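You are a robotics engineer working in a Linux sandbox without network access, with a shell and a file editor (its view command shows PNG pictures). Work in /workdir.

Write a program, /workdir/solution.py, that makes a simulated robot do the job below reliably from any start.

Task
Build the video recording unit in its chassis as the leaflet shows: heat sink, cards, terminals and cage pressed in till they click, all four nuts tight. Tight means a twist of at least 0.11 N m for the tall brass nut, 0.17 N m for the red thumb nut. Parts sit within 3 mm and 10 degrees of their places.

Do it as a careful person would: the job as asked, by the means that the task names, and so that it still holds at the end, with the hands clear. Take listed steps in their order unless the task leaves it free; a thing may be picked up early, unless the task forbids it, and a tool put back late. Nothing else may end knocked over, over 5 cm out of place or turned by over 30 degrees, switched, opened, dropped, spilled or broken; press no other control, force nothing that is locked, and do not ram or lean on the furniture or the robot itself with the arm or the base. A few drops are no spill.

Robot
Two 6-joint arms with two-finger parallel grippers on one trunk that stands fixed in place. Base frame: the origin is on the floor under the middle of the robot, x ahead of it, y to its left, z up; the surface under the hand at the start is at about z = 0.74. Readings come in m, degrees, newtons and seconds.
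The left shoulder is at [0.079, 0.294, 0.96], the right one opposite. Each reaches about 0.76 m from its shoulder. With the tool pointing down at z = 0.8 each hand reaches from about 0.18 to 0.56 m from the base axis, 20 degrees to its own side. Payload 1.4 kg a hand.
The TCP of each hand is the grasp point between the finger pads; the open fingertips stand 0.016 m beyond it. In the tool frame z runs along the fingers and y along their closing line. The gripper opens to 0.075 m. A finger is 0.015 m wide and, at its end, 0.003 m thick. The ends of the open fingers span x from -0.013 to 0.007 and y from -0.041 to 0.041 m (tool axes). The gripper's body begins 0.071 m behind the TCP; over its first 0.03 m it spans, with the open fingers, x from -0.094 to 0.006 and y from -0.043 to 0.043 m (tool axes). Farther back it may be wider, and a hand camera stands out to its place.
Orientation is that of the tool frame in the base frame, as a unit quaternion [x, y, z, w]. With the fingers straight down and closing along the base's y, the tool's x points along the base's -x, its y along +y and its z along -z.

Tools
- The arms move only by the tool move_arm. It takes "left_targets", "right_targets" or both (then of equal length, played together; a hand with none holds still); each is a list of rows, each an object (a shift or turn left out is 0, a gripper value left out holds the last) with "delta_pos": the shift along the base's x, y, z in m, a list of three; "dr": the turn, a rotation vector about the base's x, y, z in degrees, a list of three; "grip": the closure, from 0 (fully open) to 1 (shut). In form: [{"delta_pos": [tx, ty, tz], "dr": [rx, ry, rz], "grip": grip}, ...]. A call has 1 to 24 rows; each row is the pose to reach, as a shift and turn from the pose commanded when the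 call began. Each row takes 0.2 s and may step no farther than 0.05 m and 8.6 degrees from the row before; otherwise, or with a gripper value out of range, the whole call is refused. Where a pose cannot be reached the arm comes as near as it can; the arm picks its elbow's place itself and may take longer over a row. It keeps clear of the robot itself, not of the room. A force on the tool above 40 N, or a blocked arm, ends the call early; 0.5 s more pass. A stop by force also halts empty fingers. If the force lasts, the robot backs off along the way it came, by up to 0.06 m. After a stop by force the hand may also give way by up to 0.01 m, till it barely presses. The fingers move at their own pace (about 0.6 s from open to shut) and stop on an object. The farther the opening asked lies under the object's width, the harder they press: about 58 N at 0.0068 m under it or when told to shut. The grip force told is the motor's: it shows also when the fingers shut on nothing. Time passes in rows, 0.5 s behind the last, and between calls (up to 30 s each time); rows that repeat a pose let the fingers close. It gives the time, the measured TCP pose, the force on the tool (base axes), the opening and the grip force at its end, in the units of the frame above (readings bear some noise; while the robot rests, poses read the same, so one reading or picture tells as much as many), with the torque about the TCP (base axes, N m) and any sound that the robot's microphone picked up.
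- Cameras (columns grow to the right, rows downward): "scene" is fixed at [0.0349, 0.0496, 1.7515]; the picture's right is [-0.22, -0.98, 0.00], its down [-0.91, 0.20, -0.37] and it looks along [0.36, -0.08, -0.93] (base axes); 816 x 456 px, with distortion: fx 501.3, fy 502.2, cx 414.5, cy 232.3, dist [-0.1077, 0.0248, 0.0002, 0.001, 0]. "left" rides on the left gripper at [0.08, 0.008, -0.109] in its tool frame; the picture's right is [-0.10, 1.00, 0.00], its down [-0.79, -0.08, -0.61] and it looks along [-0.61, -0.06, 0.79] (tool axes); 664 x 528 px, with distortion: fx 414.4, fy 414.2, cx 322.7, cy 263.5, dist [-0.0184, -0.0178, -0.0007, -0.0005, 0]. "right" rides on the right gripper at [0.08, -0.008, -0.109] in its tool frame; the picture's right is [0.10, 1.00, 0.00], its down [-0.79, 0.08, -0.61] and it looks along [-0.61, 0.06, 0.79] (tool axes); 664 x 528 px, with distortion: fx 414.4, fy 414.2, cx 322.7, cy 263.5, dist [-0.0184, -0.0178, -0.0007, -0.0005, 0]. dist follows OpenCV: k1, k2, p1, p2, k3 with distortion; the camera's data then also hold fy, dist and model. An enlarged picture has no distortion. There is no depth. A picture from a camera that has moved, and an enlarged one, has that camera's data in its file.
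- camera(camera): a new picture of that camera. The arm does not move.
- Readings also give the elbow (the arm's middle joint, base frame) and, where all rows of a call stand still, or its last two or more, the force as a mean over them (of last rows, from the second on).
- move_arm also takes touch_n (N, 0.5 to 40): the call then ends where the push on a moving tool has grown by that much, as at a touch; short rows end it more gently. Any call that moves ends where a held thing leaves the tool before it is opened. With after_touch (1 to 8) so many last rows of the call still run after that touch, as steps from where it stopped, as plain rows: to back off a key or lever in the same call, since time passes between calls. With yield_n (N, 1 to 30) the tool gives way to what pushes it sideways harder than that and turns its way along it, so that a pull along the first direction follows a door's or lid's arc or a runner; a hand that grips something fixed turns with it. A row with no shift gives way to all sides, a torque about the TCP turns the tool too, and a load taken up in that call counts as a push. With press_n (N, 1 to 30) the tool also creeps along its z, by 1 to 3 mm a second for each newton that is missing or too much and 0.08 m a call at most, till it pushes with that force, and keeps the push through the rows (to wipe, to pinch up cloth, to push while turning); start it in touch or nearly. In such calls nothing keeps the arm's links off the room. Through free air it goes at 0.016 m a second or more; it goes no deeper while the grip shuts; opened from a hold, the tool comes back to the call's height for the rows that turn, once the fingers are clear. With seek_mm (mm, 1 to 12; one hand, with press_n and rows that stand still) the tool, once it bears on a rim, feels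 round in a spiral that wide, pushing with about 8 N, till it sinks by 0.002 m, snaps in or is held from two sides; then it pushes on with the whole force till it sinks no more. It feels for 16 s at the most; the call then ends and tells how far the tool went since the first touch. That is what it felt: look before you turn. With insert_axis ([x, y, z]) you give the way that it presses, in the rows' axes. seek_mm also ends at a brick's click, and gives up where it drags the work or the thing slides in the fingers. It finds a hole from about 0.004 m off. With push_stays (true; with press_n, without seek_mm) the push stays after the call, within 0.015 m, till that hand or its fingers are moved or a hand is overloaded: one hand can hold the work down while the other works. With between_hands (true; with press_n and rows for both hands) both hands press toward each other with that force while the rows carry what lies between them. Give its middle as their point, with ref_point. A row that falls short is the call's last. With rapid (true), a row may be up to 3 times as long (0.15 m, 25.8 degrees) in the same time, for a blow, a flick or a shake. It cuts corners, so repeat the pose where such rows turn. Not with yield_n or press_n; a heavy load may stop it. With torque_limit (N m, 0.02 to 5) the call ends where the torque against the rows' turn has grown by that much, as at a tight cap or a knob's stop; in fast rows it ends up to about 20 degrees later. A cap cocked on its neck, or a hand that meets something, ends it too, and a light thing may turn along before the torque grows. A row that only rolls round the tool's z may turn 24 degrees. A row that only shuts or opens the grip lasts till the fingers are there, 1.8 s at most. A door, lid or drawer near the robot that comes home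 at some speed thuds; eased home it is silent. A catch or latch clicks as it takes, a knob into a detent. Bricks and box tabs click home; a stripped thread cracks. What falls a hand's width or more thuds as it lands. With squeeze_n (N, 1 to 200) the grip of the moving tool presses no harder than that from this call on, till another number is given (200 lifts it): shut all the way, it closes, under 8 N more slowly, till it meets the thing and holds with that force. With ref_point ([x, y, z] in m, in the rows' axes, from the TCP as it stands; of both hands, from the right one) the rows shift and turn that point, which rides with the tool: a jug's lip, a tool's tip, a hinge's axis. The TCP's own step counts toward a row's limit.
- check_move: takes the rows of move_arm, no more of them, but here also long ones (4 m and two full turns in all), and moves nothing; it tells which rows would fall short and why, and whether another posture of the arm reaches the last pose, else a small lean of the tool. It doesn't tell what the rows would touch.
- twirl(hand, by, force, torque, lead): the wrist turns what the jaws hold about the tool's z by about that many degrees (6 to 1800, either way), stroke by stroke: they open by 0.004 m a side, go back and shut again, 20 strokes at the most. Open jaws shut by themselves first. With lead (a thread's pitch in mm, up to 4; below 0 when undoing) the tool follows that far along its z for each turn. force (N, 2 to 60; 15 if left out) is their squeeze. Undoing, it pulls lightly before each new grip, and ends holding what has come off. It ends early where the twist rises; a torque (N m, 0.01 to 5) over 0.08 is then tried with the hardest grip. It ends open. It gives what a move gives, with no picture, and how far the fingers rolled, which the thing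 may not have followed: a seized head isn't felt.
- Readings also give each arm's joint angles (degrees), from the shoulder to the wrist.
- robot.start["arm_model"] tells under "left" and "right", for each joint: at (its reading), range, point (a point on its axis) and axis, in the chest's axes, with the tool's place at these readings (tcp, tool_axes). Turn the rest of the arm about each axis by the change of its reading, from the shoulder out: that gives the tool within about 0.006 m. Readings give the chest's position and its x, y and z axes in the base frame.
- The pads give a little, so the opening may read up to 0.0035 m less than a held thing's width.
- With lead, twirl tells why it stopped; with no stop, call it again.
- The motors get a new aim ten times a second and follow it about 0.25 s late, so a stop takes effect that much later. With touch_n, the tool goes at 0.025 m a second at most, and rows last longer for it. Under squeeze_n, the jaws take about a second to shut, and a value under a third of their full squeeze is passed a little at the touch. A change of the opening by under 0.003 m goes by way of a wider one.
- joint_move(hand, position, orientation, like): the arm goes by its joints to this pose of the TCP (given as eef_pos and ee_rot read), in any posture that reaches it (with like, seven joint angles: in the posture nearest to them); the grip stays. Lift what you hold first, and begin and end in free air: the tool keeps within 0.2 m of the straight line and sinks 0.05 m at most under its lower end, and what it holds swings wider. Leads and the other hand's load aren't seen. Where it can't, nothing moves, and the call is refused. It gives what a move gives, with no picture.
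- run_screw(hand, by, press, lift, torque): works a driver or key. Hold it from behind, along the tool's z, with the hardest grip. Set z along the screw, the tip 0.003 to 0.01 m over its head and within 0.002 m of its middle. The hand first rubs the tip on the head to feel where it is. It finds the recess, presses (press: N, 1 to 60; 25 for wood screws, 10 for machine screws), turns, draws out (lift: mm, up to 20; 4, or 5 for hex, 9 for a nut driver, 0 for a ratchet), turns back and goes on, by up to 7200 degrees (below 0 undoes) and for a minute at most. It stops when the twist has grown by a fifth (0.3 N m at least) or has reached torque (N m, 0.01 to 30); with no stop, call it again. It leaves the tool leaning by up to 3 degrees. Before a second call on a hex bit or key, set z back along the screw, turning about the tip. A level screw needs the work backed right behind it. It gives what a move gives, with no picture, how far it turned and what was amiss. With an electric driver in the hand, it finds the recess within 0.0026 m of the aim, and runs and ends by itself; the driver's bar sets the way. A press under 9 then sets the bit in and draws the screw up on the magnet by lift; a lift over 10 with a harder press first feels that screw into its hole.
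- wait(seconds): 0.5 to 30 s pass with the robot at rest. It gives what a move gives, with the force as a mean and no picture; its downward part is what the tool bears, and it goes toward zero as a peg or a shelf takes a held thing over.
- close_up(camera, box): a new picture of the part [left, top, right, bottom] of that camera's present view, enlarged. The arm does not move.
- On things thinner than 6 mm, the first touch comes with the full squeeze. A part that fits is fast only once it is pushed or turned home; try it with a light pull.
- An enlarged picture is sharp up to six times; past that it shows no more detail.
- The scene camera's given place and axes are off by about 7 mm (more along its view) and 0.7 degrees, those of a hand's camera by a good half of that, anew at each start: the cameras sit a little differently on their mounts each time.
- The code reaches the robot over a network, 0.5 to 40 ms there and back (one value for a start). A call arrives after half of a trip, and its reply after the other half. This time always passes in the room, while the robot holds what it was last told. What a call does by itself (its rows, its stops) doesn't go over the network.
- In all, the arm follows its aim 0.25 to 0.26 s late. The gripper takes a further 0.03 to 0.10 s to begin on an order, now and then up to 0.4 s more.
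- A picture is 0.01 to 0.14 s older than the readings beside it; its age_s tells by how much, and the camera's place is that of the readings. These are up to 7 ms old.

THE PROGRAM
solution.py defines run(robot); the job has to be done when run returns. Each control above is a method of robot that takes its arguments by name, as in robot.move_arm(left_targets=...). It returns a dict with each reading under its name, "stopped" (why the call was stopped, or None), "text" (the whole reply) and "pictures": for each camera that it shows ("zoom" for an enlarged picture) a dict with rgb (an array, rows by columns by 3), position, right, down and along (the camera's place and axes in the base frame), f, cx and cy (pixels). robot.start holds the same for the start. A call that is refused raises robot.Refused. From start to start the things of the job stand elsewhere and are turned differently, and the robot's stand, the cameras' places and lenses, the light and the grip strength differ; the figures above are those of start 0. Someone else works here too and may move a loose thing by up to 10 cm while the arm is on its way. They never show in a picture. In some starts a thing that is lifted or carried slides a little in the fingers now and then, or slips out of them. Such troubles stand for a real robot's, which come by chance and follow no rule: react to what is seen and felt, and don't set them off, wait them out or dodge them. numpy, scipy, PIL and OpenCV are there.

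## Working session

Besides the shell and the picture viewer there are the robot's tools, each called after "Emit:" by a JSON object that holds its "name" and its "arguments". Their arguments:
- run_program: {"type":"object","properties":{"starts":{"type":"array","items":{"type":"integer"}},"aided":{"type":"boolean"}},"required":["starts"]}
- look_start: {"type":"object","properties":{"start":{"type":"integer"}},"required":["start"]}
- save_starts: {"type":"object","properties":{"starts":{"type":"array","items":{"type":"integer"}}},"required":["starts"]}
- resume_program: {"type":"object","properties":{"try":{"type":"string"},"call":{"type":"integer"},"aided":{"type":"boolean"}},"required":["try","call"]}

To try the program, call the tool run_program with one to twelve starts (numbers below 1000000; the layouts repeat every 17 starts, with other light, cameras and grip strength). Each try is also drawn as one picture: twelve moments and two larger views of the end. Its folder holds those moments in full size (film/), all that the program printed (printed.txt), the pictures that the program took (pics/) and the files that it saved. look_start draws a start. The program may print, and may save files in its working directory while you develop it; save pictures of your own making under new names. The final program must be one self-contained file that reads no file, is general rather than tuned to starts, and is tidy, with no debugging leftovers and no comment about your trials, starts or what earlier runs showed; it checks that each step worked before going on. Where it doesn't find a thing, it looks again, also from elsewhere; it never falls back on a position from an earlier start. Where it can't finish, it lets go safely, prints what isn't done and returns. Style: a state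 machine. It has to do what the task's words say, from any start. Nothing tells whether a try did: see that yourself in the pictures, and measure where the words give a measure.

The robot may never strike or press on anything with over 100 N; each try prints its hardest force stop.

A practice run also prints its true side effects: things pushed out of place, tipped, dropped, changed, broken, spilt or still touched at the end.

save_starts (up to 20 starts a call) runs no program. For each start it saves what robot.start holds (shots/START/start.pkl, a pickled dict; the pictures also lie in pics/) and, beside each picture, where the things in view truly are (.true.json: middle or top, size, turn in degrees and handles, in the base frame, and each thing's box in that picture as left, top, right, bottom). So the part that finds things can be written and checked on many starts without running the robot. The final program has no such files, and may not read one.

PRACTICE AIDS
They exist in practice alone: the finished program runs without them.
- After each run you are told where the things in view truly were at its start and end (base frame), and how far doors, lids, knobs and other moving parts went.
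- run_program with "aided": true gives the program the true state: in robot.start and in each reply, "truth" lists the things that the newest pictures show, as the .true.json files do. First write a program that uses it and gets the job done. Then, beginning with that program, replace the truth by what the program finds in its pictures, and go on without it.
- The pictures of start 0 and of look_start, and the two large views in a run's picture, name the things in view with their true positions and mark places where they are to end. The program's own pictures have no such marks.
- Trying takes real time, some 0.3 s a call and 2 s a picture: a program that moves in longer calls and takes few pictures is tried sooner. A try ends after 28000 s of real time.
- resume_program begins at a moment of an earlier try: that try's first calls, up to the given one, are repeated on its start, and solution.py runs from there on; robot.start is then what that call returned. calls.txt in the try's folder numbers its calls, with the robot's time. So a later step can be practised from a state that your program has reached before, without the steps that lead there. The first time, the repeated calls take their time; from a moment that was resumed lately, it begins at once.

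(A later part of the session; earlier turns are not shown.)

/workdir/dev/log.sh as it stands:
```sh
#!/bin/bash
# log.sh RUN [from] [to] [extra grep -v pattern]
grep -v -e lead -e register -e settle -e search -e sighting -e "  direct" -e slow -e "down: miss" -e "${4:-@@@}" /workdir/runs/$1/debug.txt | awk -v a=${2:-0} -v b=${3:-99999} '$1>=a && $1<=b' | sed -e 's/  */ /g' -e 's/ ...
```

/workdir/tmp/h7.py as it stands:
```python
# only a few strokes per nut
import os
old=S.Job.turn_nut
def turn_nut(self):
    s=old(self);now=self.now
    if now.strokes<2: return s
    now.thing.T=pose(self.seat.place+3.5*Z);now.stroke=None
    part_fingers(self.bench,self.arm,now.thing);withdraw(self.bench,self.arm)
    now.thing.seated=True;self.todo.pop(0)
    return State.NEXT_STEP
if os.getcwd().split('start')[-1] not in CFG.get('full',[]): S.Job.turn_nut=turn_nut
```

Emit:
{"name": "run_program", "arguments": {"starts": [0,1,2,4,5,6,7,10,11,12,13,14], "aided": true}}

```text
start 0: the program ran to its end; ended at 1139 s after 828 calls; force stops 0; side effects: none; picture: runs/026_start0/film.png
truly, at the start (base frame, m): main board middle [0.379, 0.344, 0.747], turned -88.0 degrees; coin cell middle [0.389, 0.065, 0.76], turned -90.0 degrees; cooling fan middle [0.278, -0.129, 0.745], turned 84.0 degrees; dust filter middle [0.365, 0.005, 0.778], turned -90.0 degrees; video disk middle [0.4, -0.17, 0.785], turned -90.0 degrees; video disk middle [0.4, -0.235, 0.785], turned -90.0 degrees; recorder lid middle [0.548, -0.239, 0.791], turned 81.0 degrees; tall brass nut middle [0.654, 0.196, 0.761], turned 33.0 degrees; tall brass nut middle [0.369, -0.037, 0.761], turned -177.0 degrees; heat sink middle [0.606, 0.131, 0.759], turned -176.0 degrees; memory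 card middle [0.485, 0.155, 0.764], turned -90.0 degrees; power card middle [0.284, 0.157, 0.756], turned 30.0 degrees; alarm terminal middle [0.355, 0.181, 0.759], turned 29.0 degrees; alarm terminal middle [0.272, -0.076, 0.749], turned -96.0 degrees; disk cage middle [0.4, -0.085, 0.77], turned -90.0 degrees; red thumb nut middle [0.314, -0.327, 0.757], turned 113.0 degrees
truly, at the end (base frame, m): recorder lid middle [0.559, -0.012, 0.811], turned -90.0 degrees; red thumb nut middle [0.612, -0.037, 0.846], turned -64.0 degrees; red thumb nut middle [0.506, -0.037, 0.846], turned -43.0 degrees; red t-shirt middle [0.42, -0.52, 0.773]; grey washing basket middle [0.43, -0.526, 0.76], turned -90.0 degrees
skipped [] left []
calls 828 t 1139.4 pics 206

start 1: the program ran to its end; ended at 1388 s after 1038 calls; force stops 0; side effects: none; picture: runs/026_start1/film.png
truly, at the start (base frame, m): main board middle [0.642, 0.267, 0.765], turned -90.0 degrees; coin cell middle [0.439, 0.115, 0.76], turned -90.0 degrees; cooling fan middle [0.377, 0.276, 0.77], turned 167.0 degrees; dust filter middle [0.415, 0.055, 0.778], turned -90.0 degrees; video disk middle [0.45, -0.12, 0.785], turned -90.0 degrees; video disk middle [0.45, -0.185, 0.785], turned -90.0 degrees; recorder lid middle [0.61, -0.181, 0.791], turned 89.0 degrees; tall brass nut middle [0.518, 0.045, 0.761], turned 176.0 degrees; tall brass nut middle [0.669, 0.182, 0.761], turned -133.0 degrees; heat sink middle [0.604, 0.168, 0.759], turned -80.0 degrees; memory card middle [0.535, 0.205, 0.764], turned -90.0 degrees; power card middle [0.361, 0.189, 0.755], turned -23.0 degrees; alarm terminal middle [0.486, 0.325, 0.759], turned 62.0 degrees; alarm terminal middle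 [0.338, 0.331, 0.752], turned -158.0 degrees; disk cage middle [0.357, -0.001, 0.77], turned -178.0 degrees; red thumb nut middle [0.328, -0.108, 0.747], turned 143.0 degrees
truly, at the end (base frame, m): main board middle [0.619, 0.073, 0.767], turned -90.0 degrees; coin cell middle [0.603, 0.032, 0.771], turned -90.0 degrees; cooling fan middle [0.562, 0.077, 0.776], turned -89.0 degrees; dust filter middle [0.551, 0.077, 0.784], turned -89.0 degrees; video disk middle [0.609, -0.007, 0.794], turned -89.0 degrees; video disk middle [0.609, -0.039, 0.794], turned -89.0 degrees; recorder lid middle [0.655, -0.175, 0.791], turned 87.0 degrees; tall brass nut middle [0.64, 0.032, 0.777], turned 83.0 degrees; tall brass nut middle [0.585, 0.112, 0.776], turned 32.0 degrees; heat sink middle [0.615, 0.077, 0.772], turned -90.0 degrees; memory card middle [0.581, 0.065, 0.776], turned -90.0 degrees; power card middle [0.628, 0.116, 0.778], turned -90.0 degrees; alarm terminal middle [0.655, 0.095, 0.771], turned 90.0 degrees; alarm terminal middle [0.655, 0.063, 0.771], turned -90.0 degrees; disk cage middle [0.61, -0.023, 0.776], turned 91.0 degrees; red thumb nut middle [0.663, 0.013, 0.846], turned -25.0 degrees
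skipped ['lid'] left []
calls 1038 t 1388.4 pics 256

start 2: the program ran to its end; ended at 4618 s after 4193 calls; force stops 5, the hardest at 40 N; side effects: none; picture: runs/026_start2/film.png
truly, at the start (base frame, m): main board middle [0.636, 0.11, 0.765], turned -22.0 degrees; coin cell middle [0.439, -0.035, 0.76], turned -90.0 degrees; cooling fan middle [0.334, -0.329, 0.765], turned 158.0 degrees; dust filter middle [0.415, -0.095, 0.778], turned -90.0 degrees; video disk middle [0.45, -0.27, 0.785], turned -90.0 degrees; video disk middle [0.45, -0.335, 0.785], turned -90.0 degrees; recorder lid middle [0.618, -0.338, 0.791], turned -90.0 degrees; tall brass nut middle [0.74, 0.107, 0.751], turned -59.0 degrees; tall brass nut middle [0.478, -0.086, 0.761], turned 90.0 degrees; heat sink middle [0.51, 0.189, 0.757], turned -45.0 degrees; memory card middle [0.535, 0.055, 0.764], turned -90.0 degrees; power card middle [0.414, 0.198, 0.747], turned -109.0 degrees; alarm terminal middle [0.337, 0.017, 0.749], turned 120.0 degrees; alarm terminal middle [0.442, -0.078, 0.759], turned 163.0 degrees; disk cage middle [0.346, -0.12, 0.768], turned 11.0 degrees; red thumb nut middle [0.408, -0.222, 0.757], turned -37.0 degrees
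truly, at the end (base frame, m): main board middle [0.663, 0.106, 0.765], turned -22.0 degrees; cooling fan middle [0.568, -0.073, 0.776], turned 90.0 degrees; dust filter middle [0.557, -0.074, 0.784], turned 90.0 degrees; video disk middle [0.614, -0.158, 0.794], turned -90.0 degrees; video disk middle [0.614, -0.19, 0.794], turned -90.0 degrees; recorder lid middle [0.623, -0.339, 0.791], turned -90.0 degrees; tall brass nut middle [0.74, 0.107, 0.751], turned -59.0 degrees; tall brass nut middle [0.645, -0.119, 0.777], turned 67.0 degrees; heat sink middle [0.504, -0.17, 0.759], turned -60.0 degrees; memory card middle [0.558, 0.055, 0.756], turned -90.0 degrees; power card middle [0.446, 0.15, 0.766], turned -90.0 degrees; alarm terminal middle [0.403, -0.003, 0.755], turned -133.0 degrees; alarm terminal middle [0.448, -0.078, 0.759], turned 163.0 degrees; disk cage middle [0.615, -0.174, 0.776], turned -90.0 degrees; red thumb nut middle [0.562, -0.138, 0.846], turned -171.0 degrees; red thumb nut middle [0.668, -0.138, 0.846], turned -91.0 degrees
skipped ['board', 'brass nut', 'coin cell', 'heat sink', 'power card', 'memory card', 'terminal', 'terminal', 'lid'] left []
calls 4193 t 4618.1 pics 801

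start 4: the program ran to its end; ended at 3733 s after 3420 calls; force stops 0; side effects: none; picture: runs/026_start4/film.png
truly, at the start (base frame, m): main board middle [0.563, 0.079, 0.765], turned -180.0 degrees; coin cell middle [0.389, -0.035, 0.76], turned -90.0 degrees; cooling fan middle [0.455, 0.144, 0.77], turned -2.0 degrees; dust filter middle [0.365, -0.095, 0.778], turned -90.0 degrees; video disk middle [0.4, -0.27, 0.785], turned -90.0 degrees; video disk middle [0.4, -0.335, 0.785], turned -90.0 degrees; recorder lid middle [0.568, -0.338, 0.791], turned -90.0 degrees; tall brass nut middle [0.309, -0.111, 0.761], turned 106.0 degrees; tall brass nut middle [0.366, -0.234, 0.761], turned 95.0 degrees; heat sink middle [0.443, 0.247, 0.749], turned 45.0 degrees; memory card middle [0.485, 0.055, 0.764], turned -90.0 degrees; power card middle [0.291, -0.065, 0.756], turned -18.0 degrees; alarm terminal middle [0.345, 0.199, 0.749], turned -7.0 degrees; alarm terminal middle [0.324, 0.021, 0.759], turned 45.0 degrees; disk cage middle [0.4, -0.185, 0.77], turned -90.0 degrees; red thumb nut middle [0.325, -0.394, 0.757], turned 66.0 degrees
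truly, at the end (base frame, m): main board middle [0.347, 0.272, 0.747], turned 0.0 degrees; cooling fan middle [0.459, 0.146, 0.77], turned -2.0 degrees; video disk middle [0.564, -0.155, 0.794], turned -90.0 degrees; recorder lid middle [0.564, -0.111, 0.811], turned -90.0 degrees; tall brass nut middle [0.594, -0.116, 0.777], turned -3.0 degrees; tall brass nut middle [0.37, -0.232, 0.761], turned 95.0 degrees; heat sink middle [0.426, -0.39, 0.759], turned -15.0 degrees; memory card middle [0.489, 0.057, 0.764], turned -90.0 degrees; power card middle [0.394, 0.152, 0.766], turned -90.0 degrees; alarm terminal middle [0.345, 0.199, 0.749], turned -7.0 degrees; alarm terminal middle [0.328, 0.023, 0.759], turned 45.0 degrees; disk cage middle [0.564, -0.171, 0.776], turned -90.0 degrees; red thumb nut middle [0.617, -0.135, 0.846], turned -142.0 degrees; red thumb nut middle [0.511, -0.135, 0.846], turned -57.0 degrees; red t-shirt middle [0.42, -0.62, 0.773]; grey washing basket middle [0.43, -0.626, 0.76], turned -90.0 degrees
/workdir/src/c_vision.py:251: RuntimeWarning: invalid value encountered in log2
  level = int(np.clip(np.round(np.log2(cell * view.f / depth)), 0, 4))
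r/src/h_sight.py", line 50, in register
    for _, start in slide(model, view, poses, np.clip(5 * shift, 28, 85), 3, covers, 200)[:4]:
                    ~~~~~^^^^^^^^^^^^^^^^^^^^^^^^^^^^^^^^^^^^^^^^^^^^^^^^^^^^^^^^^^^^^^^^
  File "/workdir/src/c_vision.py", line 251, in slide
    level = int(np.clip(np.round(np.log2(cell * view.f / depth)), 0, 4))
ValueError: cannot convert float NaN to integer

r/src/h_sight.py", line 50, in register
    for _, start in slide(model, view, poses, np.clip(5 * shift, 28, 85), 3, covers, 200)[:4]:
                    ~~~~~^^^^^^^^^^^^^^^^^^^^^^^^^^^^^^^^^^^^^^^^^^^^^^^^^^^^^^^^^^^^^^^^
  File "/workdir/src/c_vision.py", line 251, in slide
    level = int(np.clip(np.round(np.log2(cell * view.f / depth)), 0, 4))
ValueError: cannot convert float NaN to integer

r/src/h_sight.py", line 50, in register
    for _, start in slide(model, view, poses, np.clip(5 * shift, 28, 85), 3, covers, 200)[:4]:
                    ~~~~~^^^^^^^^^^^^^^^^^^^^^^^^^^^^^^^^^^^^^^^^^^^^^^^^^^^^^^^^^^^^^^^^
  File "/workdir/src/c_vision.py", line 251, in slide
    level = int(np.clip(np.round(np.log2(cell * view.f / depth)), 0, 4))
ValueError: cannot convert float NaN to integer

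r/src/h_sight.py", line 50, in register
    for _, start in slide(model, view, poses, np.clip(5 * shift, 28, 85), 3, covers, 200)[:4]:
                    ~~~~~^^^^^^^^^^^^^^^^^^^^^^^^^^^^^^^^^^^^^^^^^^^^^^^^^^^^^^^^^^^^^^^^
  File "/workdir/src/c_vision.py", line 251, in slide
    level = int(np.clip(np.round(np.log2(cell * view.f / depth)), 0, 4))
ValueError: cannot convert float NaN to integer

skipped ['board', 'brass nut', 'coin cell', 'heat sink', 'power card', 'memory card', 'terminal', 'terminal', 'fan'] left []
calls 3420 t 3732.5 pics 886

start 5: the program ran to its end; ended at 1134 s after 803 calls; force stops 0; side effects: none; picture: runs/026_start5/film.png
truly, at the start (base frame, m): main board middle [0.566, 0.188, 0.765], turned -13.0 degrees; coin cell middle [0.389, 0.015, 0.76], turned -90.0 degrees; cooling fan middle [0.354, 0.247, 0.76], turned 24.0 degrees; dust filter middle [0.365, -0.045, 0.778], turned -90.0 degrees; video disk middle [0.4, -0.22, 0.785], turned -90.0 degrees; video disk middle [0.4, -0.285, 0.785], turned -90.0 degrees; recorder lid middle [0.568, -0.288, 0.791], turned -90.0 degrees; tall brass nut middle [0.479, 0.241, 0.751], turned 0.0 degrees; tall brass nut middle [0.312, 0.082, 0.761], turned -37.0 degrees; heat sink middle [0.298, 0.036, 0.757], turned 128.0 degrees; memory card middle [0.485, 0.105, 0.764], turned -90.0 degrees; power card middle [0.441, 0.223, 0.755], turned 76.0 degrees; alarm terminal middle [0.434, 0.295, 0.749], turned -174.0 degrees; alarm terminal middle [0.41, -0.055, 0.76], turned -75.0 degrees; disk cage middle [0.4, -0.135, 0.77], turned -90.0 degrees; red thumb nut middle [0.42, -0.323, 0.757], turned -15.0 degrees
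truly, at the end (base frame, m): main board middle [0.569, -0.027, 0.767], turned -89.0 degrees; coin cell middle [0.554, -0.068, 0.771], turned -89.0 degrees; cooling fan middle [0.512, -0.023, 0.776], turned 90.0 degrees; dust filter middle [0.501, -0.023, 0.784], turned -89.0 degrees; video disk middle [0.559, -0.107, 0.794], turned -89.0 degrees; video disk middle [0.559, -0.139, 0.794], turned -90.0 degrees; recorder lid middle [0.559, -0.063, 0.811], turned -90.0 degrees; tall brass nut middle [0.535, 0.012, 0.776], turned -8.0 degrees; tall brass nut middle [0.589, -0.068, 0.777], turned -160.0 degrees; memory card middle [0.531, -0.036, 0.776], turned -89.0 degrees; power card middle [0.579, 0.016, 0.778], turned 90.0 degrees; alarm terminal middle [0.605, -0.037, 0.771], turned -90.0 degrees; alarm terminal middle [0.605, -0.005, 0.771], turned -89.0 degrees; disk cage middle [0.56, -0.123, 0.776], turned -90.0 degrees; red thumb nut middle [0.612, -0.087, 0.846], turned -41.0 degrees; red thumb nut middle [0.506, -0.087, 0.846], turned 172.0 degrees
skipped ['heat sink'] left []
calls 803 t 1134.0 pics 219

start 6: the program ran to its end; ended at 1200 s after 864 calls; force stops 0; side effects: none; picture: runs/026_start6/film.png
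truly, at the start (base frame, m): main board middle [0.542, 0.217, 0.765], turned -90.0 degrees; coin cell middle [0.339, 0.065, 0.76], turned -90.0 degrees; cooling fan middle [0.268, 0.188, 0.77], turned -16.0 degrees; dust filter middle [0.315, 0.005, 0.778], turned -90.0 degrees; video disk middle [0.35, -0.17, 0.785], turned -90.0 degrees; video disk middle [0.35, -0.235, 0.785], turned -90.0 degrees; recorder lid middle [0.518, -0.238, 0.791], turned -90.0 degrees; tall brass nut middle [0.299, 0.073, 0.761], turned -145.0 degrees; tall brass nut middle [0.376, 0.042, 0.761], turned -106.0 degrees; heat sink middle [0.352, 0.289, 0.756], turned 83.0 degrees; memory card middle [0.435, 0.155, 0.764], turned -90.0 degrees; power card middle [0.245, -0.049, 0.748], turned 5.0 degrees; alarm terminal middle [0.463, 0.214, 0.759], turned 105.0 degrees; alarm terminal middle [0.235, 0.165, 0.745], turned -95.0 degrees; disk cage middle [0.35, -0.085, 0.77], turned -90.0 degrees; red thumb nut middle [0.322, -0.363, 0.754], turned 146.0 degrees
truly, at the end (base frame, m): recorder lid middle [0.51, -0.012, 0.811], turned -90.0 degrees; alarm terminal middle [0.235, 0.164, 0.745], turned -96.0 degrees; red thumb nut middle [0.322, -0.363, 0.754], turned 146.0 degrees; red thumb nut middle [0.563, -0.037, 0.846], turned 129.0 degrees; red t-shirt middle [0.37, -0.52, 0.773]; grey washing basket middle [0.38, -0.526, 0.76], turned -90.0 degrees; teal t-shirt middle [0.624, 0.451, 0.772]; cream washing basket middle [0.635, 0.46, 0.76], turned -90.0 degrees
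/workdir/src/c_vision.py:251: RuntimeWarning: invalid value encountered in log2
  level = int(np.clip(np.round(np.log2(cell * view.f / depth)), 0, 4))
r/src/h_sight.py", line 50, in register
    for _, start in slide(model, view, poses, np.clip(5 * shift, 28, 85), 3, covers, 200)[:4]:
                    ~~~~~^^^^^^^^^^^^^^^^^^^^^^^^^^^^^^^^^^^^^^^^^^^^^^^^^^^^^^^^^^^^^^^^
  File "/workdir/src/c_vision.py", line 251, in slide
    level = int(np.clip(np.round(np.log2(cell * view.f / depth)), 0, 4))
ValueError: cannot convert float NaN to integer

skipped ['terminal', 'red nut'] left []
calls 864 t 1200.1 pics 242

start 7: the program ran to its end; ended at 1251 s after 927 calls; force stops 0; side effects: none; picture: runs/026_start7/film.png
truly, at the start (base frame, m): main board middle [0.642, 0.267, 0.765], turned -90.0 degrees; coin cell middle [0.439, 0.115, 0.76], turned -90.0 degrees; cooling fan middle [0.475, 0.012, 0.77], turned -170.0 degrees; dust filter middle [0.415, 0.055, 0.778], turned -90.0 degrees; video disk middle [0.45, -0.12, 0.785], turned -90.0 degrees; video disk middle [0.45, -0.185, 0.785], turned -90.0 degrees; recorder lid middle [0.618, -0.188, 0.791], turned -90.0 degrees; tall brass nut middle [0.528, 0.274, 0.761], turned 63.0 degrees; tall brass nut middle [0.414, 0.344, 0.751], turned 59.0 degrees; heat sink middle [0.384, 0.213, 0.759], turned -167.0 degrees; memory card middle [0.535, 0.205, 0.764], turned -90.0 degrees; power card middle [0.346, 0.135, 0.756], turned -170.0 degrees; alarm terminal middle [0.335, 0.313, 0.745], turned -87.0 degrees; alarm terminal middle [0.534, 0.351, 0.745], turned 22.0 degrees; disk cage middle [0.383, -0.015, 0.77], turned -92.0 degrees; red thumb nut middle [0.336, -0.151, 0.747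], turned -171.0 degrees
truly, at the end (base frame, m): main board middle [0.62, 0.073, 0.767], turned -90.0 degrees; coin cell middle [0.604, 0.032, 0.771], turned -90.0 degrees; cooling fan middle [0.562, 0.077, 0.776], turned -89.0 degrees; dust filter middle [0.551, 0.077, 0.784], turned -90.0 degrees; video disk middle [0.609, -0.006, 0.794], turned -90.0 degrees; video disk middle [0.609, -0.039, 0.794], turned -90.0 degrees; recorder lid middle [0.637, -0.185, 0.791], turned -90.0 degrees; tall brass nut middle [0.585, 0.112, 0.776], turned 86.0 degrees; tall brass nut middle [0.64, 0.033, 0.777], turned 178.0 degrees; heat sink middle [0.616, 0.077, 0.772], turned -90.0 degrees; memory card middle [0.582, 0.065, 0.776], turned -90.0 degrees; power card middle [0.63, 0.116, 0.778], turned -90.0 degrees; alarm terminal middle [0.656, 0.063, 0.771], turned 90.0 degrees; alarm terminal middle [0.656, 0.095, 0.771], turned -90.0 degrees; disk cage middle [0.61, -0.023, 0.776], turned -90.0 degrees; red thumb nut middle [0.557, 0.013, 0.846], turned -127.0 degrees
skipped ['lid'] left []
calls 927 t 1251.2 pics 242

start 10: the program ran to its end; ended at 1037 s after 758 calls; force stops 0; side effects: none; picture: runs/026_start10/film.png
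truly, at the start (base frame, m): main board middle [0.542, 0.267, 0.765], turned -90.0 degrees; coin cell middle [0.339, 0.115, 0.76], turned -90.0 degrees; cooling fan middle [0.413, 0.254, 0.77], turned -170.0 degrees; dust filter middle [0.315, 0.055, 0.778], turned -90.0 degrees; video disk middle [0.35, -0.12, 0.785], turned -90.0 degrees; video disk middle [0.35, -0.185, 0.785], turned -90.0 degrees; recorder lid middle [0.518, -0.188, 0.791], turned -90.0 degrees; tall brass nut middle [0.34, 0.354, 0.751], turned -68.0 degrees; tall brass nut middle [0.265, 0.267, 0.761], turned 151.0 degrees; heat sink middle [0.287, 0.197, 0.759], turned 58.0 degrees; memory card middle [0.435, 0.205, 0.764], turned -90.0 degrees; power card middle [0.391, 0.11, 0.755], turned 40.0 degrees; alarm terminal middle [0.429, 0.358, 0.745], turned -178.0 degrees; alarm terminal middle [0.303, 0.106, 0.759], turned 155.0 degrees; disk cage middle [0.306, -0.022, 0.77], turned 81.0 degrees; red thumb nut middle [0.272, -0.215, 0.757], turned -12.0 degrees
truly, at the end (base frame, m): main board middle [0.519, 0.073, 0.767], turned -89.0 degrees; coin cell middle [0.505, 0.033, 0.771], turned -89.0 degrees; cooling fan middle [0.462, 0.078, 0.776], turned -90.0 degrees; dust filter middle [0.451, 0.078, 0.784], turned -89.0 degrees; video disk middle [0.509, -0.006, 0.794], turned -90.0 degrees; recorder lid middle [0.509, 0.038, 0.811], turned -90.0 degrees; tall brass nut middle [0.539, 0.033, 0.776], turned 95.0 degrees; tall brass nut middle [0.485, 0.113, 0.776], turned 105.0 degrees; heat sink middle [0.515, 0.077, 0.772], turned -89.0 degrees; memory card middle [0.481, 0.064, 0.775], turned -89.0 degrees; power card middle [0.528, 0.115, 0.778], turned -90.0 degrees; alarm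 terminal middle [0.555, 0.064, 0.771], turned 91.0 degrees; alarm terminal middle [0.555, 0.096, 0.771], turned 91.0 degrees; disk cage middle [0.51, -0.022, 0.776], turned 90.0 degrees; red thumb nut middle [0.456, 0.013, 0.846], turned 107.0 degrees; red t-shirt middle [0.37, -0.47, 0.773]
skipped [] left []
calls 758 t 1037.0 pics 204

start 11: the program ran to its end; ended at 1187 s after 867 calls; force stops 0; side effects: none; picture: runs/026_start11/film.png
truly, at the start (base frame, m): main board middle [0.525, 0.268, 0.764], turned -146.0 degrees; coin cell middle [0.339, 0.165, 0.76], turned -90.0 degrees; cooling fan middle [0.233, -0.156, 0.765], turned 160.0 degrees; dust filter middle [0.315, 0.105, 0.778], turned -90.0 degrees; video disk middle [0.35, -0.07, 0.785], turned -90.0 degrees; video disk middle [0.35, -0.135, 0.785], turned -90.0 degrees; recorder lid middle [0.518, -0.138, 0.791], turned -90.0 degrees; tall brass nut middle [0.41, 0.414, 0.751], turned -120.0 degrees; tall brass nut middle [0.427, -0.05, 0.761], turned -2.0 degrees; heat sink middle [0.302, 0.218, 0.759], turned -175.0 degrees; memory card middle [0.435, 0.255, 0.764], turned -90.0 degrees; power card middle [0.408, 0.29, 0.755], turned 177.0 degrees; alarm terminal middle [0.434, 0.403, 0.745], turned 0.0 degrees; alarm terminal middle [0.242, 0.164, 0.745], turned 177.0 degrees; disk cage middle [0.35, 0.015, 0.77], turned -90.0 degrees; red thumb nut middle [0.352, -0.168, 0.757], turned -90.0 degrees
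truly, at the end (base frame, m): recorder lid middle [0.509, 0.088, 0.811], turned -90.0 degrees; red thumb nut middle [0.457, 0.063, 0.846], turned -3.0 degrees; red thumb nut middle [0.563, 0.063, 0.846], turned -30.0 degrees; red t-shirt middle [0.37, -0.42, 0.773]; grey washing basket middle [0.38, -0.426, 0.76], turned -90.0 degrees; teal t-shirt middle [0.624, 0.551, 0.772]
skipped [] left []
calls 867 t 1186.7 pics 242

start 12: the program ran to its end; ended at 1109 s after 817 calls; force stops 0; side effects: none; picture: runs/026_start12/film.png
truly, at the start (base frame, m): main board middle [0.534, 0.183, 0.765], turned -76.0 degrees; coin cell middle [0.34, 0.065, 0.76], turned -90.0 degrees; cooling fan middle [0.325, 0.309, 0.745], turned 31.0 degrees; dust filter middle [0.315, 0.005, 0.778], turned -90.0 degrees; video disk middle [0.35, -0.17, 0.785], turned -90.0 degrees; video disk middle [0.35, -0.235, 0.785], turned -90.0 degrees; recorder lid middle [0.518, -0.238, 0.791], turned -90.0 degrees; tall brass nut middle [0.258, 0.043, 0.761], turned 94.0 degrees; tall brass nut middle [0.391, 0.178, 0.761], turned -155.0 degrees; heat sink middle [0.414, 0.245, 0.759], turned -113.0 degrees; memory card middle [0.435, 0.155, 0.764], turned -90.0 degrees; power card middle [0.359, -0.014, 0.766], turned -23.0 degrees; alarm terminal middle [0.291, 0.321, 0.749], turned -90.0 degrees; alarm terminal middle [0.269, -0.094, 0.759], turned -160.0 degrees; disk cage middle [0.35, -0.085, 0.77], turned -90.0 degrees; red thumb nut middle [0.247, -0.176, 0.749], turned 45.0 degrees
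truly, at the end (base frame, m): main board middle [0.52, 0.022, 0.767], turned -89.0 degrees; coin cell middle [0.504, -0.019, 0.771], turned -89.0 degrees; cooling fan middle [0.462, 0.028, 0.776], turned -90.0 degrees; dust filter middle [0.453, 0.027, 0.784], turned -90.0 degrees; video disk middle [0.509, -0.057, 0.794], turned -90.0 degrees; video disk middle [0.509, -0.089, 0.794], turned -90.0 degrees; recorder lid middle [0.509, -0.012, 0.811], turned -90.0 degrees; tall brass nut middle [0.486, 0.062, 0.776], turned -123.0 degrees; tall brass nut middle [0.54, -0.018, 0.776], turned -52.0 degrees; heat sink middle [0.515, 0.026, 0.772], turned 91.0 degrees; memory card middle [0.482, 0.014, 0.776], turned -90.0 degrees; power card middle [0.529, 0.065, 0.778], turned -89.0 degrees; alarm terminal middle [0.556, 0.013, 0.771], turned -89.0 degrees; alarm terminal middle [0.555, 0.045, 0.771], turned -89.0 degrees; disk cage middle [0.51, -0.073, 0.776], turned -90.0 degrees; red thumb nut middle [0.457, -0.037, 0.846], turned 13.0 degrees
skipped [] left []
calls 817 t 1109.1 pics 203

start 13: the program ran to its end; ended at 2627 s after 1789 calls; force stops 0; side effects: none; picture: runs/026_start13/film.png
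truly, at the start (base frame, m): main board middle [0.238, 0.235, 0.76], turned 57.0 degrees; coin cell middle [0.289, 0.115, 0.76], turned -90.0 degrees; cooling fan middle [0.18, -0.072, 0.76], turned 109.0 degrees; dust filter middle [0.265, 0.055, 0.778], turned -90.0 degrees; video disk middle [0.3, -0.12, 0.785], turned -90.0 degrees; video disk middle [0.3, -0.185, 0.785], turned -90.0 degrees; recorder lid middle [0.468, -0.188, 0.791], turned -90.0 degrees; tall brass nut middle [0.401, 0.253, 0.761], turned 90.0 degrees; tall brass nut middle [0.367, 0.385, 0.751], turned -138.0 degrees; heat sink middle [0.218, 0.365, 0.749], turned -48.0 degrees; memory card middle [0.385, 0.205, 0.764], turned -90.0 degrees; power card middle [0.19, 0.056, 0.748], turned 0.0 degrees; alarm terminal middle [0.324, 0.351, 0.745], turned -12.0 degrees; alarm terminal middle [0.297, 0.034, 0.759], turned 117.0 degrees; disk cage middle [0.3, -0.035, 0.77], turned -90.0 degrees; red thumb nut middle [0.187, -0.164, 0.747], turned -80.0 degrees
truly, at the end (base frame, m): cooling fan middle [0.18, -0.072, 0.76], turned 109.0 degrees; recorder lid middle [0.459, 0.038, 0.811], turned -90.0 degrees; power card middle [0.179, 0.086, 0.745], turned -174.0 degrees; red thumb nut middle [0.187, -0.164, 0.747], turned -80.0 degrees; red thumb nut middle [0.513, 0.013, 0.846], turned 69.0 degrees; red t-shirt middle [0.32, -0.47, 0.773]; grey washing basket middle [0.33, -0.476, 0.76], turned -90.0 degrees; teal t-shirt middle [0.574, 0.501, 0.772]; cream washing basket middle [0.585, 0.51, 0.76], turned -90.0 degrees
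skipped ['power card', 'fan', 'red nut'] left []
calls 1789 t 2627.4 pics 939

start 14: the program ran to its end; ended at 1392 s after 1088 calls; force stops 2, the hardest at 40 N; side effects: none; picture: runs/026_start14/film.png
truly, at the start (base frame, m): main board middle [0.592, 0.167, 0.765], turned -90.0 degrees; coin cell middle [0.389, 0.015, 0.76], turned -90.0 degrees; cooling fan middle [0.325, 0.145, 0.77], turned -97.0 degrees; dust filter middle [0.365, -0.045, 0.778], turned -90.0 degrees; video disk middle [0.4, -0.22, 0.785], turned -90.0 degrees; video disk middle [0.4, -0.285, 0.785], turned -90.0 degrees; recorder lid middle [0.568, -0.288, 0.791], turned -90.0 degrees; tall brass nut middle [0.495, 0.21, 0.761], turned 141.0 degrees; tall brass nut middle [0.319, -0.041, 0.761], turned -10.0 degrees; heat sink middle [0.43, 0.286, 0.749], turned 171.0 degrees; memory card middle [0.485, 0.105, 0.764], turned -90.0 degrees; power card middle [0.434, 0.121, 0.755], turned -85.0 degrees; alarm terminal middle [0.344, 0.225, 0.759], turned -149.0 degrees; alarm terminal middle [0.434, 0.08, 0.759], turned -176.0 degrees; disk cage middle [0.361, -0.141, 0.77], turned 67.0 degrees; red thumb nut middle [0.292, -0.387, 0.749], turned -16.0 degrees
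truly, at the end (base frame, m): main board middle [0.569, -0.028, 0.767], turned -89.0 degrees; coin cell middle [0.555, -0.069, 0.771], turned -90.0 degrees; cooling fan middle [0.511, -0.024, 0.776], turned -90.0 degrees; dust filter middle [0.501, -0.023, 0.784], turned -90.0 degrees; video disk middle [0.558, -0.108, 0.794], turned -90.0 degrees; video disk middle [0.558, -0.14, 0.794], turned -90.0 degrees; recorder lid middle [0.559, -0.063, 0.811], turned -90.0 degrees; tall brass nut middle [0.535, 0.011, 0.776], turned -75.0 degrees; tall brass nut middle [0.589, -0.069, 0.776], turned -121.0 degrees; heat sink middle [0.565, -0.024, 0.772], turned 91.0 degrees; memory card middle [0.531, -0.037, 0.775], turned -88.0 degrees; power card middle [0.579, 0.014, 0.778], turned -89.0 degrees; alarm terminal middle [0.606, -0.038, 0.771], turned -89.0 degrees; alarm terminal middle [0.605, -0.006, 0.771], turned 91.0 degrees; disk cage middle [0.559, -0.124, 0.776], turned 90.0 degrees; red thumb nut middle [0.506, -0.088, 0.846], turned 151.0 degrees
skipped [] left []
calls 1088 t 1392.1 pics 301
```

```bash
cd /workdir; for s in 0 1 2 4 5 6 7 10 11 12 13 14; do echo "--- $s: UNSTEADY $(grep -c UNSTEADY runs/026_start$s/debug.txt) MOVED $(grep -c MOVED runs/026_start$s/debug.txt) SLID $(grep -c SLID runs/026_start$s/debug.txt) ODD $(grep -c ODD runs/026_start$s/debug.txt)"; grep -E "TROUBLE|GIVE UP|CRASH|no plan" runs/026_start$s/debug.txt | awk '{$1="";$2="";print}' | sort | uniq -c | sort -rn | head -8 | cut -c1-110; done
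```

```text
--- 0: UNSTEADY 9 MOVED 0 SLID 0 ODD 2
--- 1: UNSTEADY 10 MOVED 1 SLID 0 ODD 0
     12   TROUBLE in grip: the fingers did not close on the lid
      2   TROUBLE in grip: the fingers did not get round the part
      1   no plan
      1   GIVE UP lid
--- 2: UNSTEADY 117 MOVED 26 SLID 8 ODD 14
     42   TROUBLE in press: the terminal does not click
     21   TROUBLE in locate: no place to look from
     20   TROUBLE in press: the heat sink does not click
     18   TROUBLE in press: the power card does not click
     12   TROUBLE in press: the memory card does not click
      4   no plan
      3   TROUBLE in lower: the power card does not go in
      2   TROUBLE in lower: the board does not go in
--- 4: UNSTEADY 33 MOVED 3 SLID 3 ODD 0
     21   TROUBLE in press: the power card does not click
     21   TROUBLE in press: the memory card does not click
     20   TROUBLE in press: the heat sink does not click
      4   CRASH Traceback (most recent call last):
      2   GIVE UP terminal
      1   no plan
      1   GIVE UP power card
      1   GIVE UP memory card
--- 5: UNSTEADY 10 MOVED 2 SLID 3 ODD 3
      1   no plan
      1   TROUBLE in lower: the disk does not go in
      1   GIVE UP heat sink
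--- 6: UNSTEADY 0 MOVED 0 SLID 3 ODD 0
      1   TROUBLE in lower: the filter does not go in
      1   TROUBLE in carry: the arm was stopped on its way
      1   GIVE UP terminal
      1   GIVE UP red nut
      1   CRASH Traceback (most recent call last):
--- 7: UNSTEADY 15 MOVED 3 SLID 1 ODD 0
      8   TROUBLE in grip: the fingers did not close on the lid
      1   no plan
      1   TROUBLE in grip: the fingers did not get round the part
      1   GIVE UP lid
--- 10: UNSTEADY 3 MOVED 1 SLID 1 ODD 0
--- 11: UNSTEADY 3 MOVED 1 SLID 2 ODD 0
      2   TROUBLE in lower: the filter does not go in
--- 12: UNSTEADY 13 MOVED 1 SLID 1 ODD 0
--- 13: UNSTEADY 1 MOVED 22 SLID 1 ODD 11
      1   no plan
      1   TROUBLE in search: the arm was stopped on its way
      1   TROUBLE in lower: the disk does not go in
      1   TROUBLE in locate: the arm was stopped on its way
      1   TROUBLE in grip: the fingers did not close on the red nut
      1   TROUBLE in approach: the arm was stopped on its way
      1   GIVE UP red nut
      1   GIVE UP power card
--- 14: UNSTEADY 13 MOVED 7 SLID 2 ODD 6
      3   TROUBLE in press: the power card does not click
      2   TROUBLE in lower: the power card does not go in
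      2   TROUBLE in lower: the board does not go in
      1   TROUBLE in reach_nut: the fingers did not get round the part
```

```bash
cd /workdir && echo '{"keep":0,"hook":"/workdir/tmp/h7.py","full":[],"until":"t>1500"}' > dev/cfg.json
for s in 0 1 12; do echo "--- $s"; grep -E -B1 "UNSTEADY|MOVED" runs/026_start$s/debug.txt | grep -v "^--" | cut -c1-150 | head -24; done
```

```text
--- 0
  67   98.8    settle [1.1 0.4 0.3] 0.4
  69  103.7 UNSTEADY left [-0.   0.4 -1.4  0.5  0.1 -0.1] [ 1.8 -1.2  3.5 -0.2 -0.5  0.1]
  70  104.8 UNSTEADY left [ 0.   0.6 -0.8  0.3  0.  -0. ] [ 0.5 -0.1 -2.2  0.1  0.1  0. ]
 138  182.8   at grip: miss [-0.2 -0.9  0.7] 0.1 force [-2.3  0.8  1. ]
 142  188.8 UNSTEADY left [ 0.1 -0.1  0.5 -0.5  0.   0. ] [ 0.5  1.2 -0.8 -0.  -0.1  0.1]
 252  348.8   seen at [-2.1  0.3 -1.1 -0.3 -0.   0.1]
 254  351.3 UNSTEADY right [ 0.1 -0.2  0.6 -0.4  0.1 -0.1] [-1.   1.2 -0.6  0.1 -0.   0.2]
 364  491.3    push 12: off [-2.2  0.6  1.8] turn [ 0.2  0.3 -0.1] F [-2.1  1.  11.8] w 3.5 
 366  493.0 UNSTEADY left [ 0.1 -0.2  0.4 -0.3  0.1 -0. ] [ 0.9  1.3  0.1 -0.  -0.1  0.2]
 439  622.8    settle [ 3.4 -2.1  4. ] 0.9
 441  624.8 UNSTEADY left [-0.   0.1  0.2  0.  -0.   0.1] [-0.9  0.3 -1.7  0.1  0.2 -0.1]
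 498  706.2    wiggle: off [-0.7  0.3 -5. ] turn [-0.2  0.2 -0.1] 
 500  708.2 UNSTEADY right [-0.1  0.2 -1.   0.9 -0.   0. ] [ 0.6 -0.7  2.1 -0.1  0.1 -0.1]
 553  774.5    settle [ 0.9  0.2 -0.9] 0.2
 555  778.7 UNSTEADY right [ 0.  -0.1  0.9 -0.1 -0.1  0. ] [-2.1 -1.  -3.5 -0.3  0.6 -0.1]
 782 1069.6   held 0.86/0.88 e38/33 from anchor [-1.2  0.  -1.1 -0.3  2.7  0. ] 
 784 1073.8 UNSTEADY right [-0.2 -0.2  0.5 -0.3 -0.  -0.1] [ 0.6 -1.8 -0.3  0.  -0.  -0.1]
--- 1
  33   43.2   register 0.66 n481 shift 1.8 miss [ 0.9  0.2 -0.4 -0.5 -0.2 -0.2] 
  34   43.2 MOVED left [-1.1 -0.9 -0.  -0.   0.2 -0.2]
  83  108.7    settle [ 0.7 -0.9  0.8] 0.2
  85  112.7 UNSTEADY left [-0.   0.   0.4 -0.2  0.  -0.1] [-1.   0.3 -2.4  0.   0.3  0.1]
  93  118.9   lowered to 3.5: [ 0.  -0.6  3.7  0.  -0.  -0. ] 
  95  120.9 UNSTEADY left [ 0.1 -0.   0.   0.   0.   0. ] [ 0.7  1.7  0.1  0.1 -0.   0.1]
 418  602.5    push 2: off [-1.1 -1.5 -1.1] turn [-0.7  0.4  0. ] F [ 6.1 -1.2  3.1] w 22.9 snap
 423  607.8 UNSTEADY left [-0.  -0.2  0.  -0.2  0.2 -0. ] [ 1.1 -0.1  1.9 -0.  -0.4  0.1]
 577  808.8   held 0.66/0.66 e184/184 from anchor [-0.4  0.   0.3  0.2 -0.   0.1] 
 579  813.5 UNSTEADY right [ 0.   0.2  0.1  0.1 -0.   0.1] [-1.  -0.1 -2.1 -0.1  0.3 -0. ]
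 812 1092.9    settle [-1.9 -0.  -4.1] 0.3
 814 1094.9 UNSTEADY right [-0.1  0.2 -0.8  0.6  0.  -0.1] [ 0.3 -0.9  1.5  0.   0.   0. ]
 853 1142.8    settle [0.  0.2 3.4] 0.4
 855 1144.9 UNSTEADY right [ 0.1 -0.4  1.2 -0.6 -0.1  0. ] [-1.3  0.6 -2.4 -0.1  0.2  0. ]
 856 1145.9    settle [-0.1 -0.4 -0. ] 0.1
 858 1148.0 UNSTEADY right [ 0.1  0.1  0.3 -0.2 -0.  -0.1] [-0.6  0.5 -2.  -0.   0.2  0.1]
 885 1175.2    settle [ 2.4 -1.   2.9] 0.8
 887 1177.3 UNSTEADY right [-0.1  0.7 -1.   0.8  0.  -0. ] [-0.6 -1.1 -2.7 -0.   0.5 -0.1]
 888 1178.3    settle [-2.2  0.1 -5.6] 0.6
 890 1180.6 UNSTEADY right [ 0.   0.5 -1.5  0.6 -0.1 -0.1] [ 1.4 -0.1  2.6 -0.1 -0.4  0.1]
 891 1181.6 TROUBLE in grip: the fingers did not get round the part
 893 1184.1 UNSTEADY right [ 0.1  0.3  0.2  0.   0.  -0. ] [-1.3  0.8 -3.7 -0.   0.5  0.1]
--- 12
  61   88.0   lowered to 5.0: [ 0.2  0.8  5.1 -0.   0.1  0. ] 
  64   90.9 UNSTEADY left [-0.1  0.7 -1.3  1.1 -0.  -0.1] [-1.1 -0.8 -0.7  0.2  0.4 -0.1]
  93  128.4   lowered to 3.5: [ 0.7 -0.8  4.4 -0.1 -0.3  0. ] 
  97  132.2 UNSTEADY left [-0.2  0.2 -0.3  0.3  0.2 -0. ] [-0.8 -1.4 -0.4  0.2  0.1 -0.1]
 100  133.2   seen at [ 1.4 -1.1  3.2 -0.1  0.1 -0. ]
 102  135.8 UNSTEADY left [ 0.1  0.1 -0.1  0.1  0.1  0. ] [ 0.9  1.2 -0.2  0.1  0.   0.2]
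 200  279.7    stroke 210 twist 0.02 off [-1.3  0.5  0.2 -0.5  0.7  0.5] sq 39.1 
 202  281.7 UNSTEADY left [ 0.2 -0.1  0.1 -0.1  0.  -0.1] [ 0.9  1.1  0.5 -0.  -0.1  0.2]
 214  302.2   closed: width 2.2 of 3.2 squeeze 55.6 miss [-0.1 -0.1 -0.2]
 216  304.6 UNSTEADY left [-0.1  0.  -0.4  0.5 -0.1  0. ] [-0.1 -1.   1.6 -0.   0.1 -0.1]
 227  315.4   seen at [-1.   0.3 -0.1  0.2  0.  -0.1]
 229  318.0 UNSTEADY left [ 0.2 -0.1  0.2 -0.1 -0.  -0. ] [ 0.8  1.5  0.2 -0.   0.   0.2]
 358  494.8    push 15: off [-1.1 -0.6 -2.4] turn [ 0.7 -0.  -0.2] F [ 0.3  0.1 13.1] w 3.2 snap
 360  497.0 UNSTEADY left [-0.2  0.1 -0.1  0.1  0.   0.1] [-1.  -1.2 -0.4  0.1  0.  -0.3]
 527  734.0      true [-160.0, -72.2, 20.0] yaw -90.0 tilt 0 [0.0, 40.0]
 529  740.2 UNSTEADY right [ 0.2  0.1 -0.   0.  -0.1  0.1] [-0.7  1.5 -0.4 -0.1  0.   0.2]
 546  759.6    settle [ 0.7 -0.3  0.5] 0.3
 548  763.8 UNSTEADY right [-0.   0.1  0.1  0.1  0.1 -0.1] [-0.9 -0.5 -1.5 -0.1  0.3  0.1]
 564  779.0   seen at [ 0.8  0.1  0.6  0.1  0.3 -0.1]
 566  781.9 UNSTEADY right [ 0.2  0.2 -0.2  0.2  0.  -0.1] [-0.8  1.3 -0.5 -0.   0.1  0.2]
 585  805.6    settle [2.3 1.6 1.3] 0.3
 587  810.1 UNSTEADY right [ 0.   0.1  0.6  0.   0.  -0. ] [-2.  -1.  -3.9 -0.4  0.7  0.1]
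 659  891.8    settle [0.2 0.5 5.4] 0.6
 661  896.8 UNSTEADY right [-0.  -0.5  0.6 -1.   0.   0.1] [ 2.4  0.9  2.   0.4 -0.7 -0.1]
```

```bash
cd /workdir && n=$(grep "== lid" runs/026_start7/debug.txt | awk '{print $1}'); W=170 dev/log.sh 026_start7 $n $((n+60)) "register|settle" | head -50; n=$(grep "== lid" runs/026_start1/debug.txt | awk '{print $1}'); W=170 dev/log.sh 026_start1 $n $((n+40)) "register|settle" | head -30
```

```text
 655 887.1 true [-1.0, -94.2, 44.0] yaw -90.0 tilt 0 [9.0, 79.0]
 655 887.1 true [-1.0, -126.2, 44.0] yaw -90.0 tilt 0 [9.0, 79.0]
 655 887.1 seated 0.82 c0.86 s0.66 n245 off [0.3 -0.4 -0.2 -0.3 -0.1 -0.]
 655 887.1 == lid [0. 0. 20.]
 655 887.1 plan 49.6 right w28 lean 12>9 onto ground [8. -225. 41.] > [-158. -214. 0.]
 658 893.5 true [8.0, -275.2, 41.0] yaw -90.0 tilt 0 [0.0, 83.0]
 658 893.5 seen 0.89 c0.88 s0.77 moved 0.3 0.5
 663 901.5 at grip: miss [0. 0.1 -0.] 0.1 force [1.4 -0.5 0.6]
 664 903.1 closed: width 0.0 of 28.0 squeeze 0.1 miss [-0.7 -0.1 -3.]
 664 903.1 TROUBLE in grip: the fingers did not close on the lid
 666 905.8 plan 50.4 right w28 lean 12>3 onto ground [8. -225. 41.] > [-145. -204. 0.]
 669 907.7 true [8.0, -275.2, 41.0] yaw -90.0 tilt 0 [0.0, 83.0]
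 669 907.7 seen 0.91 c0.89 s0.76 moved 0.2 0.4
 672 911.7 at grip: miss [-0. 0.5 0.8] 0.2 force [0.8 0.1 -0.2]
 673 913.4 closed: width 0.7 of 28.0 squeeze 0.3 miss [3.1 -0.7 -2.6]
 673 913.4 TROUBLE in grip: the fingers did not close on the lid
 682 925.8 true [10.0, -274.2, 41.0] yaw -90.0 tilt 0 [0.0, 83.0]
 686 932.8 true [10.0, -274.2, 41.0] yaw -90.0 tilt 0 [0.0, 83.0]
 686 932.8 located 0.86 c0.88 s1.00 at [9.7 -224.6 -0.3] up [-0. -0. 1.]
 686 932.8 plan 50.5 right w28 lean 13>6 onto ground [10. -225. 41.] > [-155. -218. 0.]
 690 939.4 true [10.0, -274.2, 41.0] yaw -90.0 tilt 0 [0.0, 83.0]
 690 939.4 seen 0.89 c0.89 s0.76 moved 0.6 0.6
 694 944.2 at grip: miss [-0.5 -0.3 -3.1] 0.1 force [0.1 0.2 0.2]
 694 944.2 TROUBLE in grip: the fingers did not get round the part
 696 946.5 plan 50.7 right w28 lean 13>6 onto ground [10. -225. 41.] > [-158. -209. 0.]
 698 946.5 true [10.0, -274.2, 41.0] yaw -90.0 tilt 0 [0.0, 83.0]
 698 946.5 seen 0.90 c0.89 s0.74 moved 0.2 0.1
 700 950.3 at grip: miss [0.5 -0.5 1.] 0.2 force [1.2 1.2 -0.5]
 701 952.0 closed: width 0.2 of 28.0 squeeze 27.6 miss [0.3 -1.8 -3.2]
 701 952.0 TROUBLE in grip: the fingers did not close on the lid
 704 955.5 plan 50.3 right w28 lean 12>3 onto ground [10. -225. 41.] > [-145. -201. 0.]
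 707 957.3 true [13.0, -274.2, 41.0] yaw -90.0 tilt 0 [0.0, 83.0]
 707 957.3 seen 0.89 c0.89 s0.76 moved 2.5 0.3
 709 960.4 at grip: miss [-0.2 -0.1 0.5] 0.1 force [5.8 -0.7 2.2]
 710 961.9 closed: width 0.0 of 28.0 squeeze 44.0 miss [2.2 -0.8 -2.5]
 710 961.9 TROUBLE in grip: the fingers did not close on the lid
 686 928.0 true [-1.0, -44.2, 44.0] yaw -89.0 tilt 0 [9.0, 79.0]
 686 928.0 true [0.0, -76.2, 44.0] yaw -89.0 tilt 0 [9.0, 79.0]
 686 928.0 seated 0.82 c0.89 s0.68 n271 off [0.6 0.3 -0.3 -0. -0.1 0.1]
 686 928.0 == lid [0. 0. 20.]
 686 928.0 plan 51.4 right w28 lean 12>3 onto ground [-0. -216. 42.] > [-132. -199. 0.]
 689 934.4 true [0.0, -218.2, 41.0] yaw 89.0 tilt 0 [0.0, 83.0]
 689 934.4 seen 0.87 c0.85 s0.68 moved 3.0 0.2
 695 942.8 at grip: miss [0.2 0.2 0.1] 0.1 force [-0.1 -0.7 0.]
 696 943.9 closed: width 0.0 of 28.0 squeeze 41.6 miss [2.7 1. -3.4]
 696 943.9 TROUBLE in grip: the fingers did not close on the lid
 698 946.4 plan 48.3 right w28 lean 8>3 onto ground [-0. -219. 41.] > [-165. -154. 0.]
 702 953.7 true [4.0, -219.2, 41.0] yaw 90.0 tilt 0 [0.0, 83.0]
 702 953.7 seen 0.88 c0.89 s0.79 moved 5.4 0.6
 706 958.8 at grip: miss [1.2 -0.2 0.] 0.1 force [-1.5 -0.6 -0.7]
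 708 960.7 closed: width 0.0 of 28.0 squeeze 41.9 miss [-1.4 -0.6 -5.2]
 708 960.7 TROUBLE in grip: the fingers did not close on the lid
 715 971.1 true [4.0, -219.2, 41.0] yaw 90.0 tilt 0 [0.0, 83.0]
 719 977.5 true [4.0, -219.2, 41.0] yaw 90.0 tilt 0 [0.0, 83.0]
 719 977.5 located 0.83 c0.88 s1.00 at [4.1 -219.8 -1.] up [0.01 0.01 1.]
 719 977.5 plan 48.4 right w28 lean 10>6 onto ground [4. -219. 40.] > [-158. -149. 0.]
 722 983.2 true [4.0, -219.2, 41.0] yaw 90.0 tilt 0 [0.0, 83.0]
 722 983.2 seen 0.90 c0.89 s0.75 moved 0.3 0.9
 725 987.1 at grip: miss [0.3 -0.7 -0.2] 0.2 force [3.4 0. 0.2]
 726 988.0 closed: width 0.0 of 28.0 squeeze 41.7 miss [2.1 -1.6 -4.]
 726 988.0 TROUBLE in grip: the fingers did not close on the lid
```

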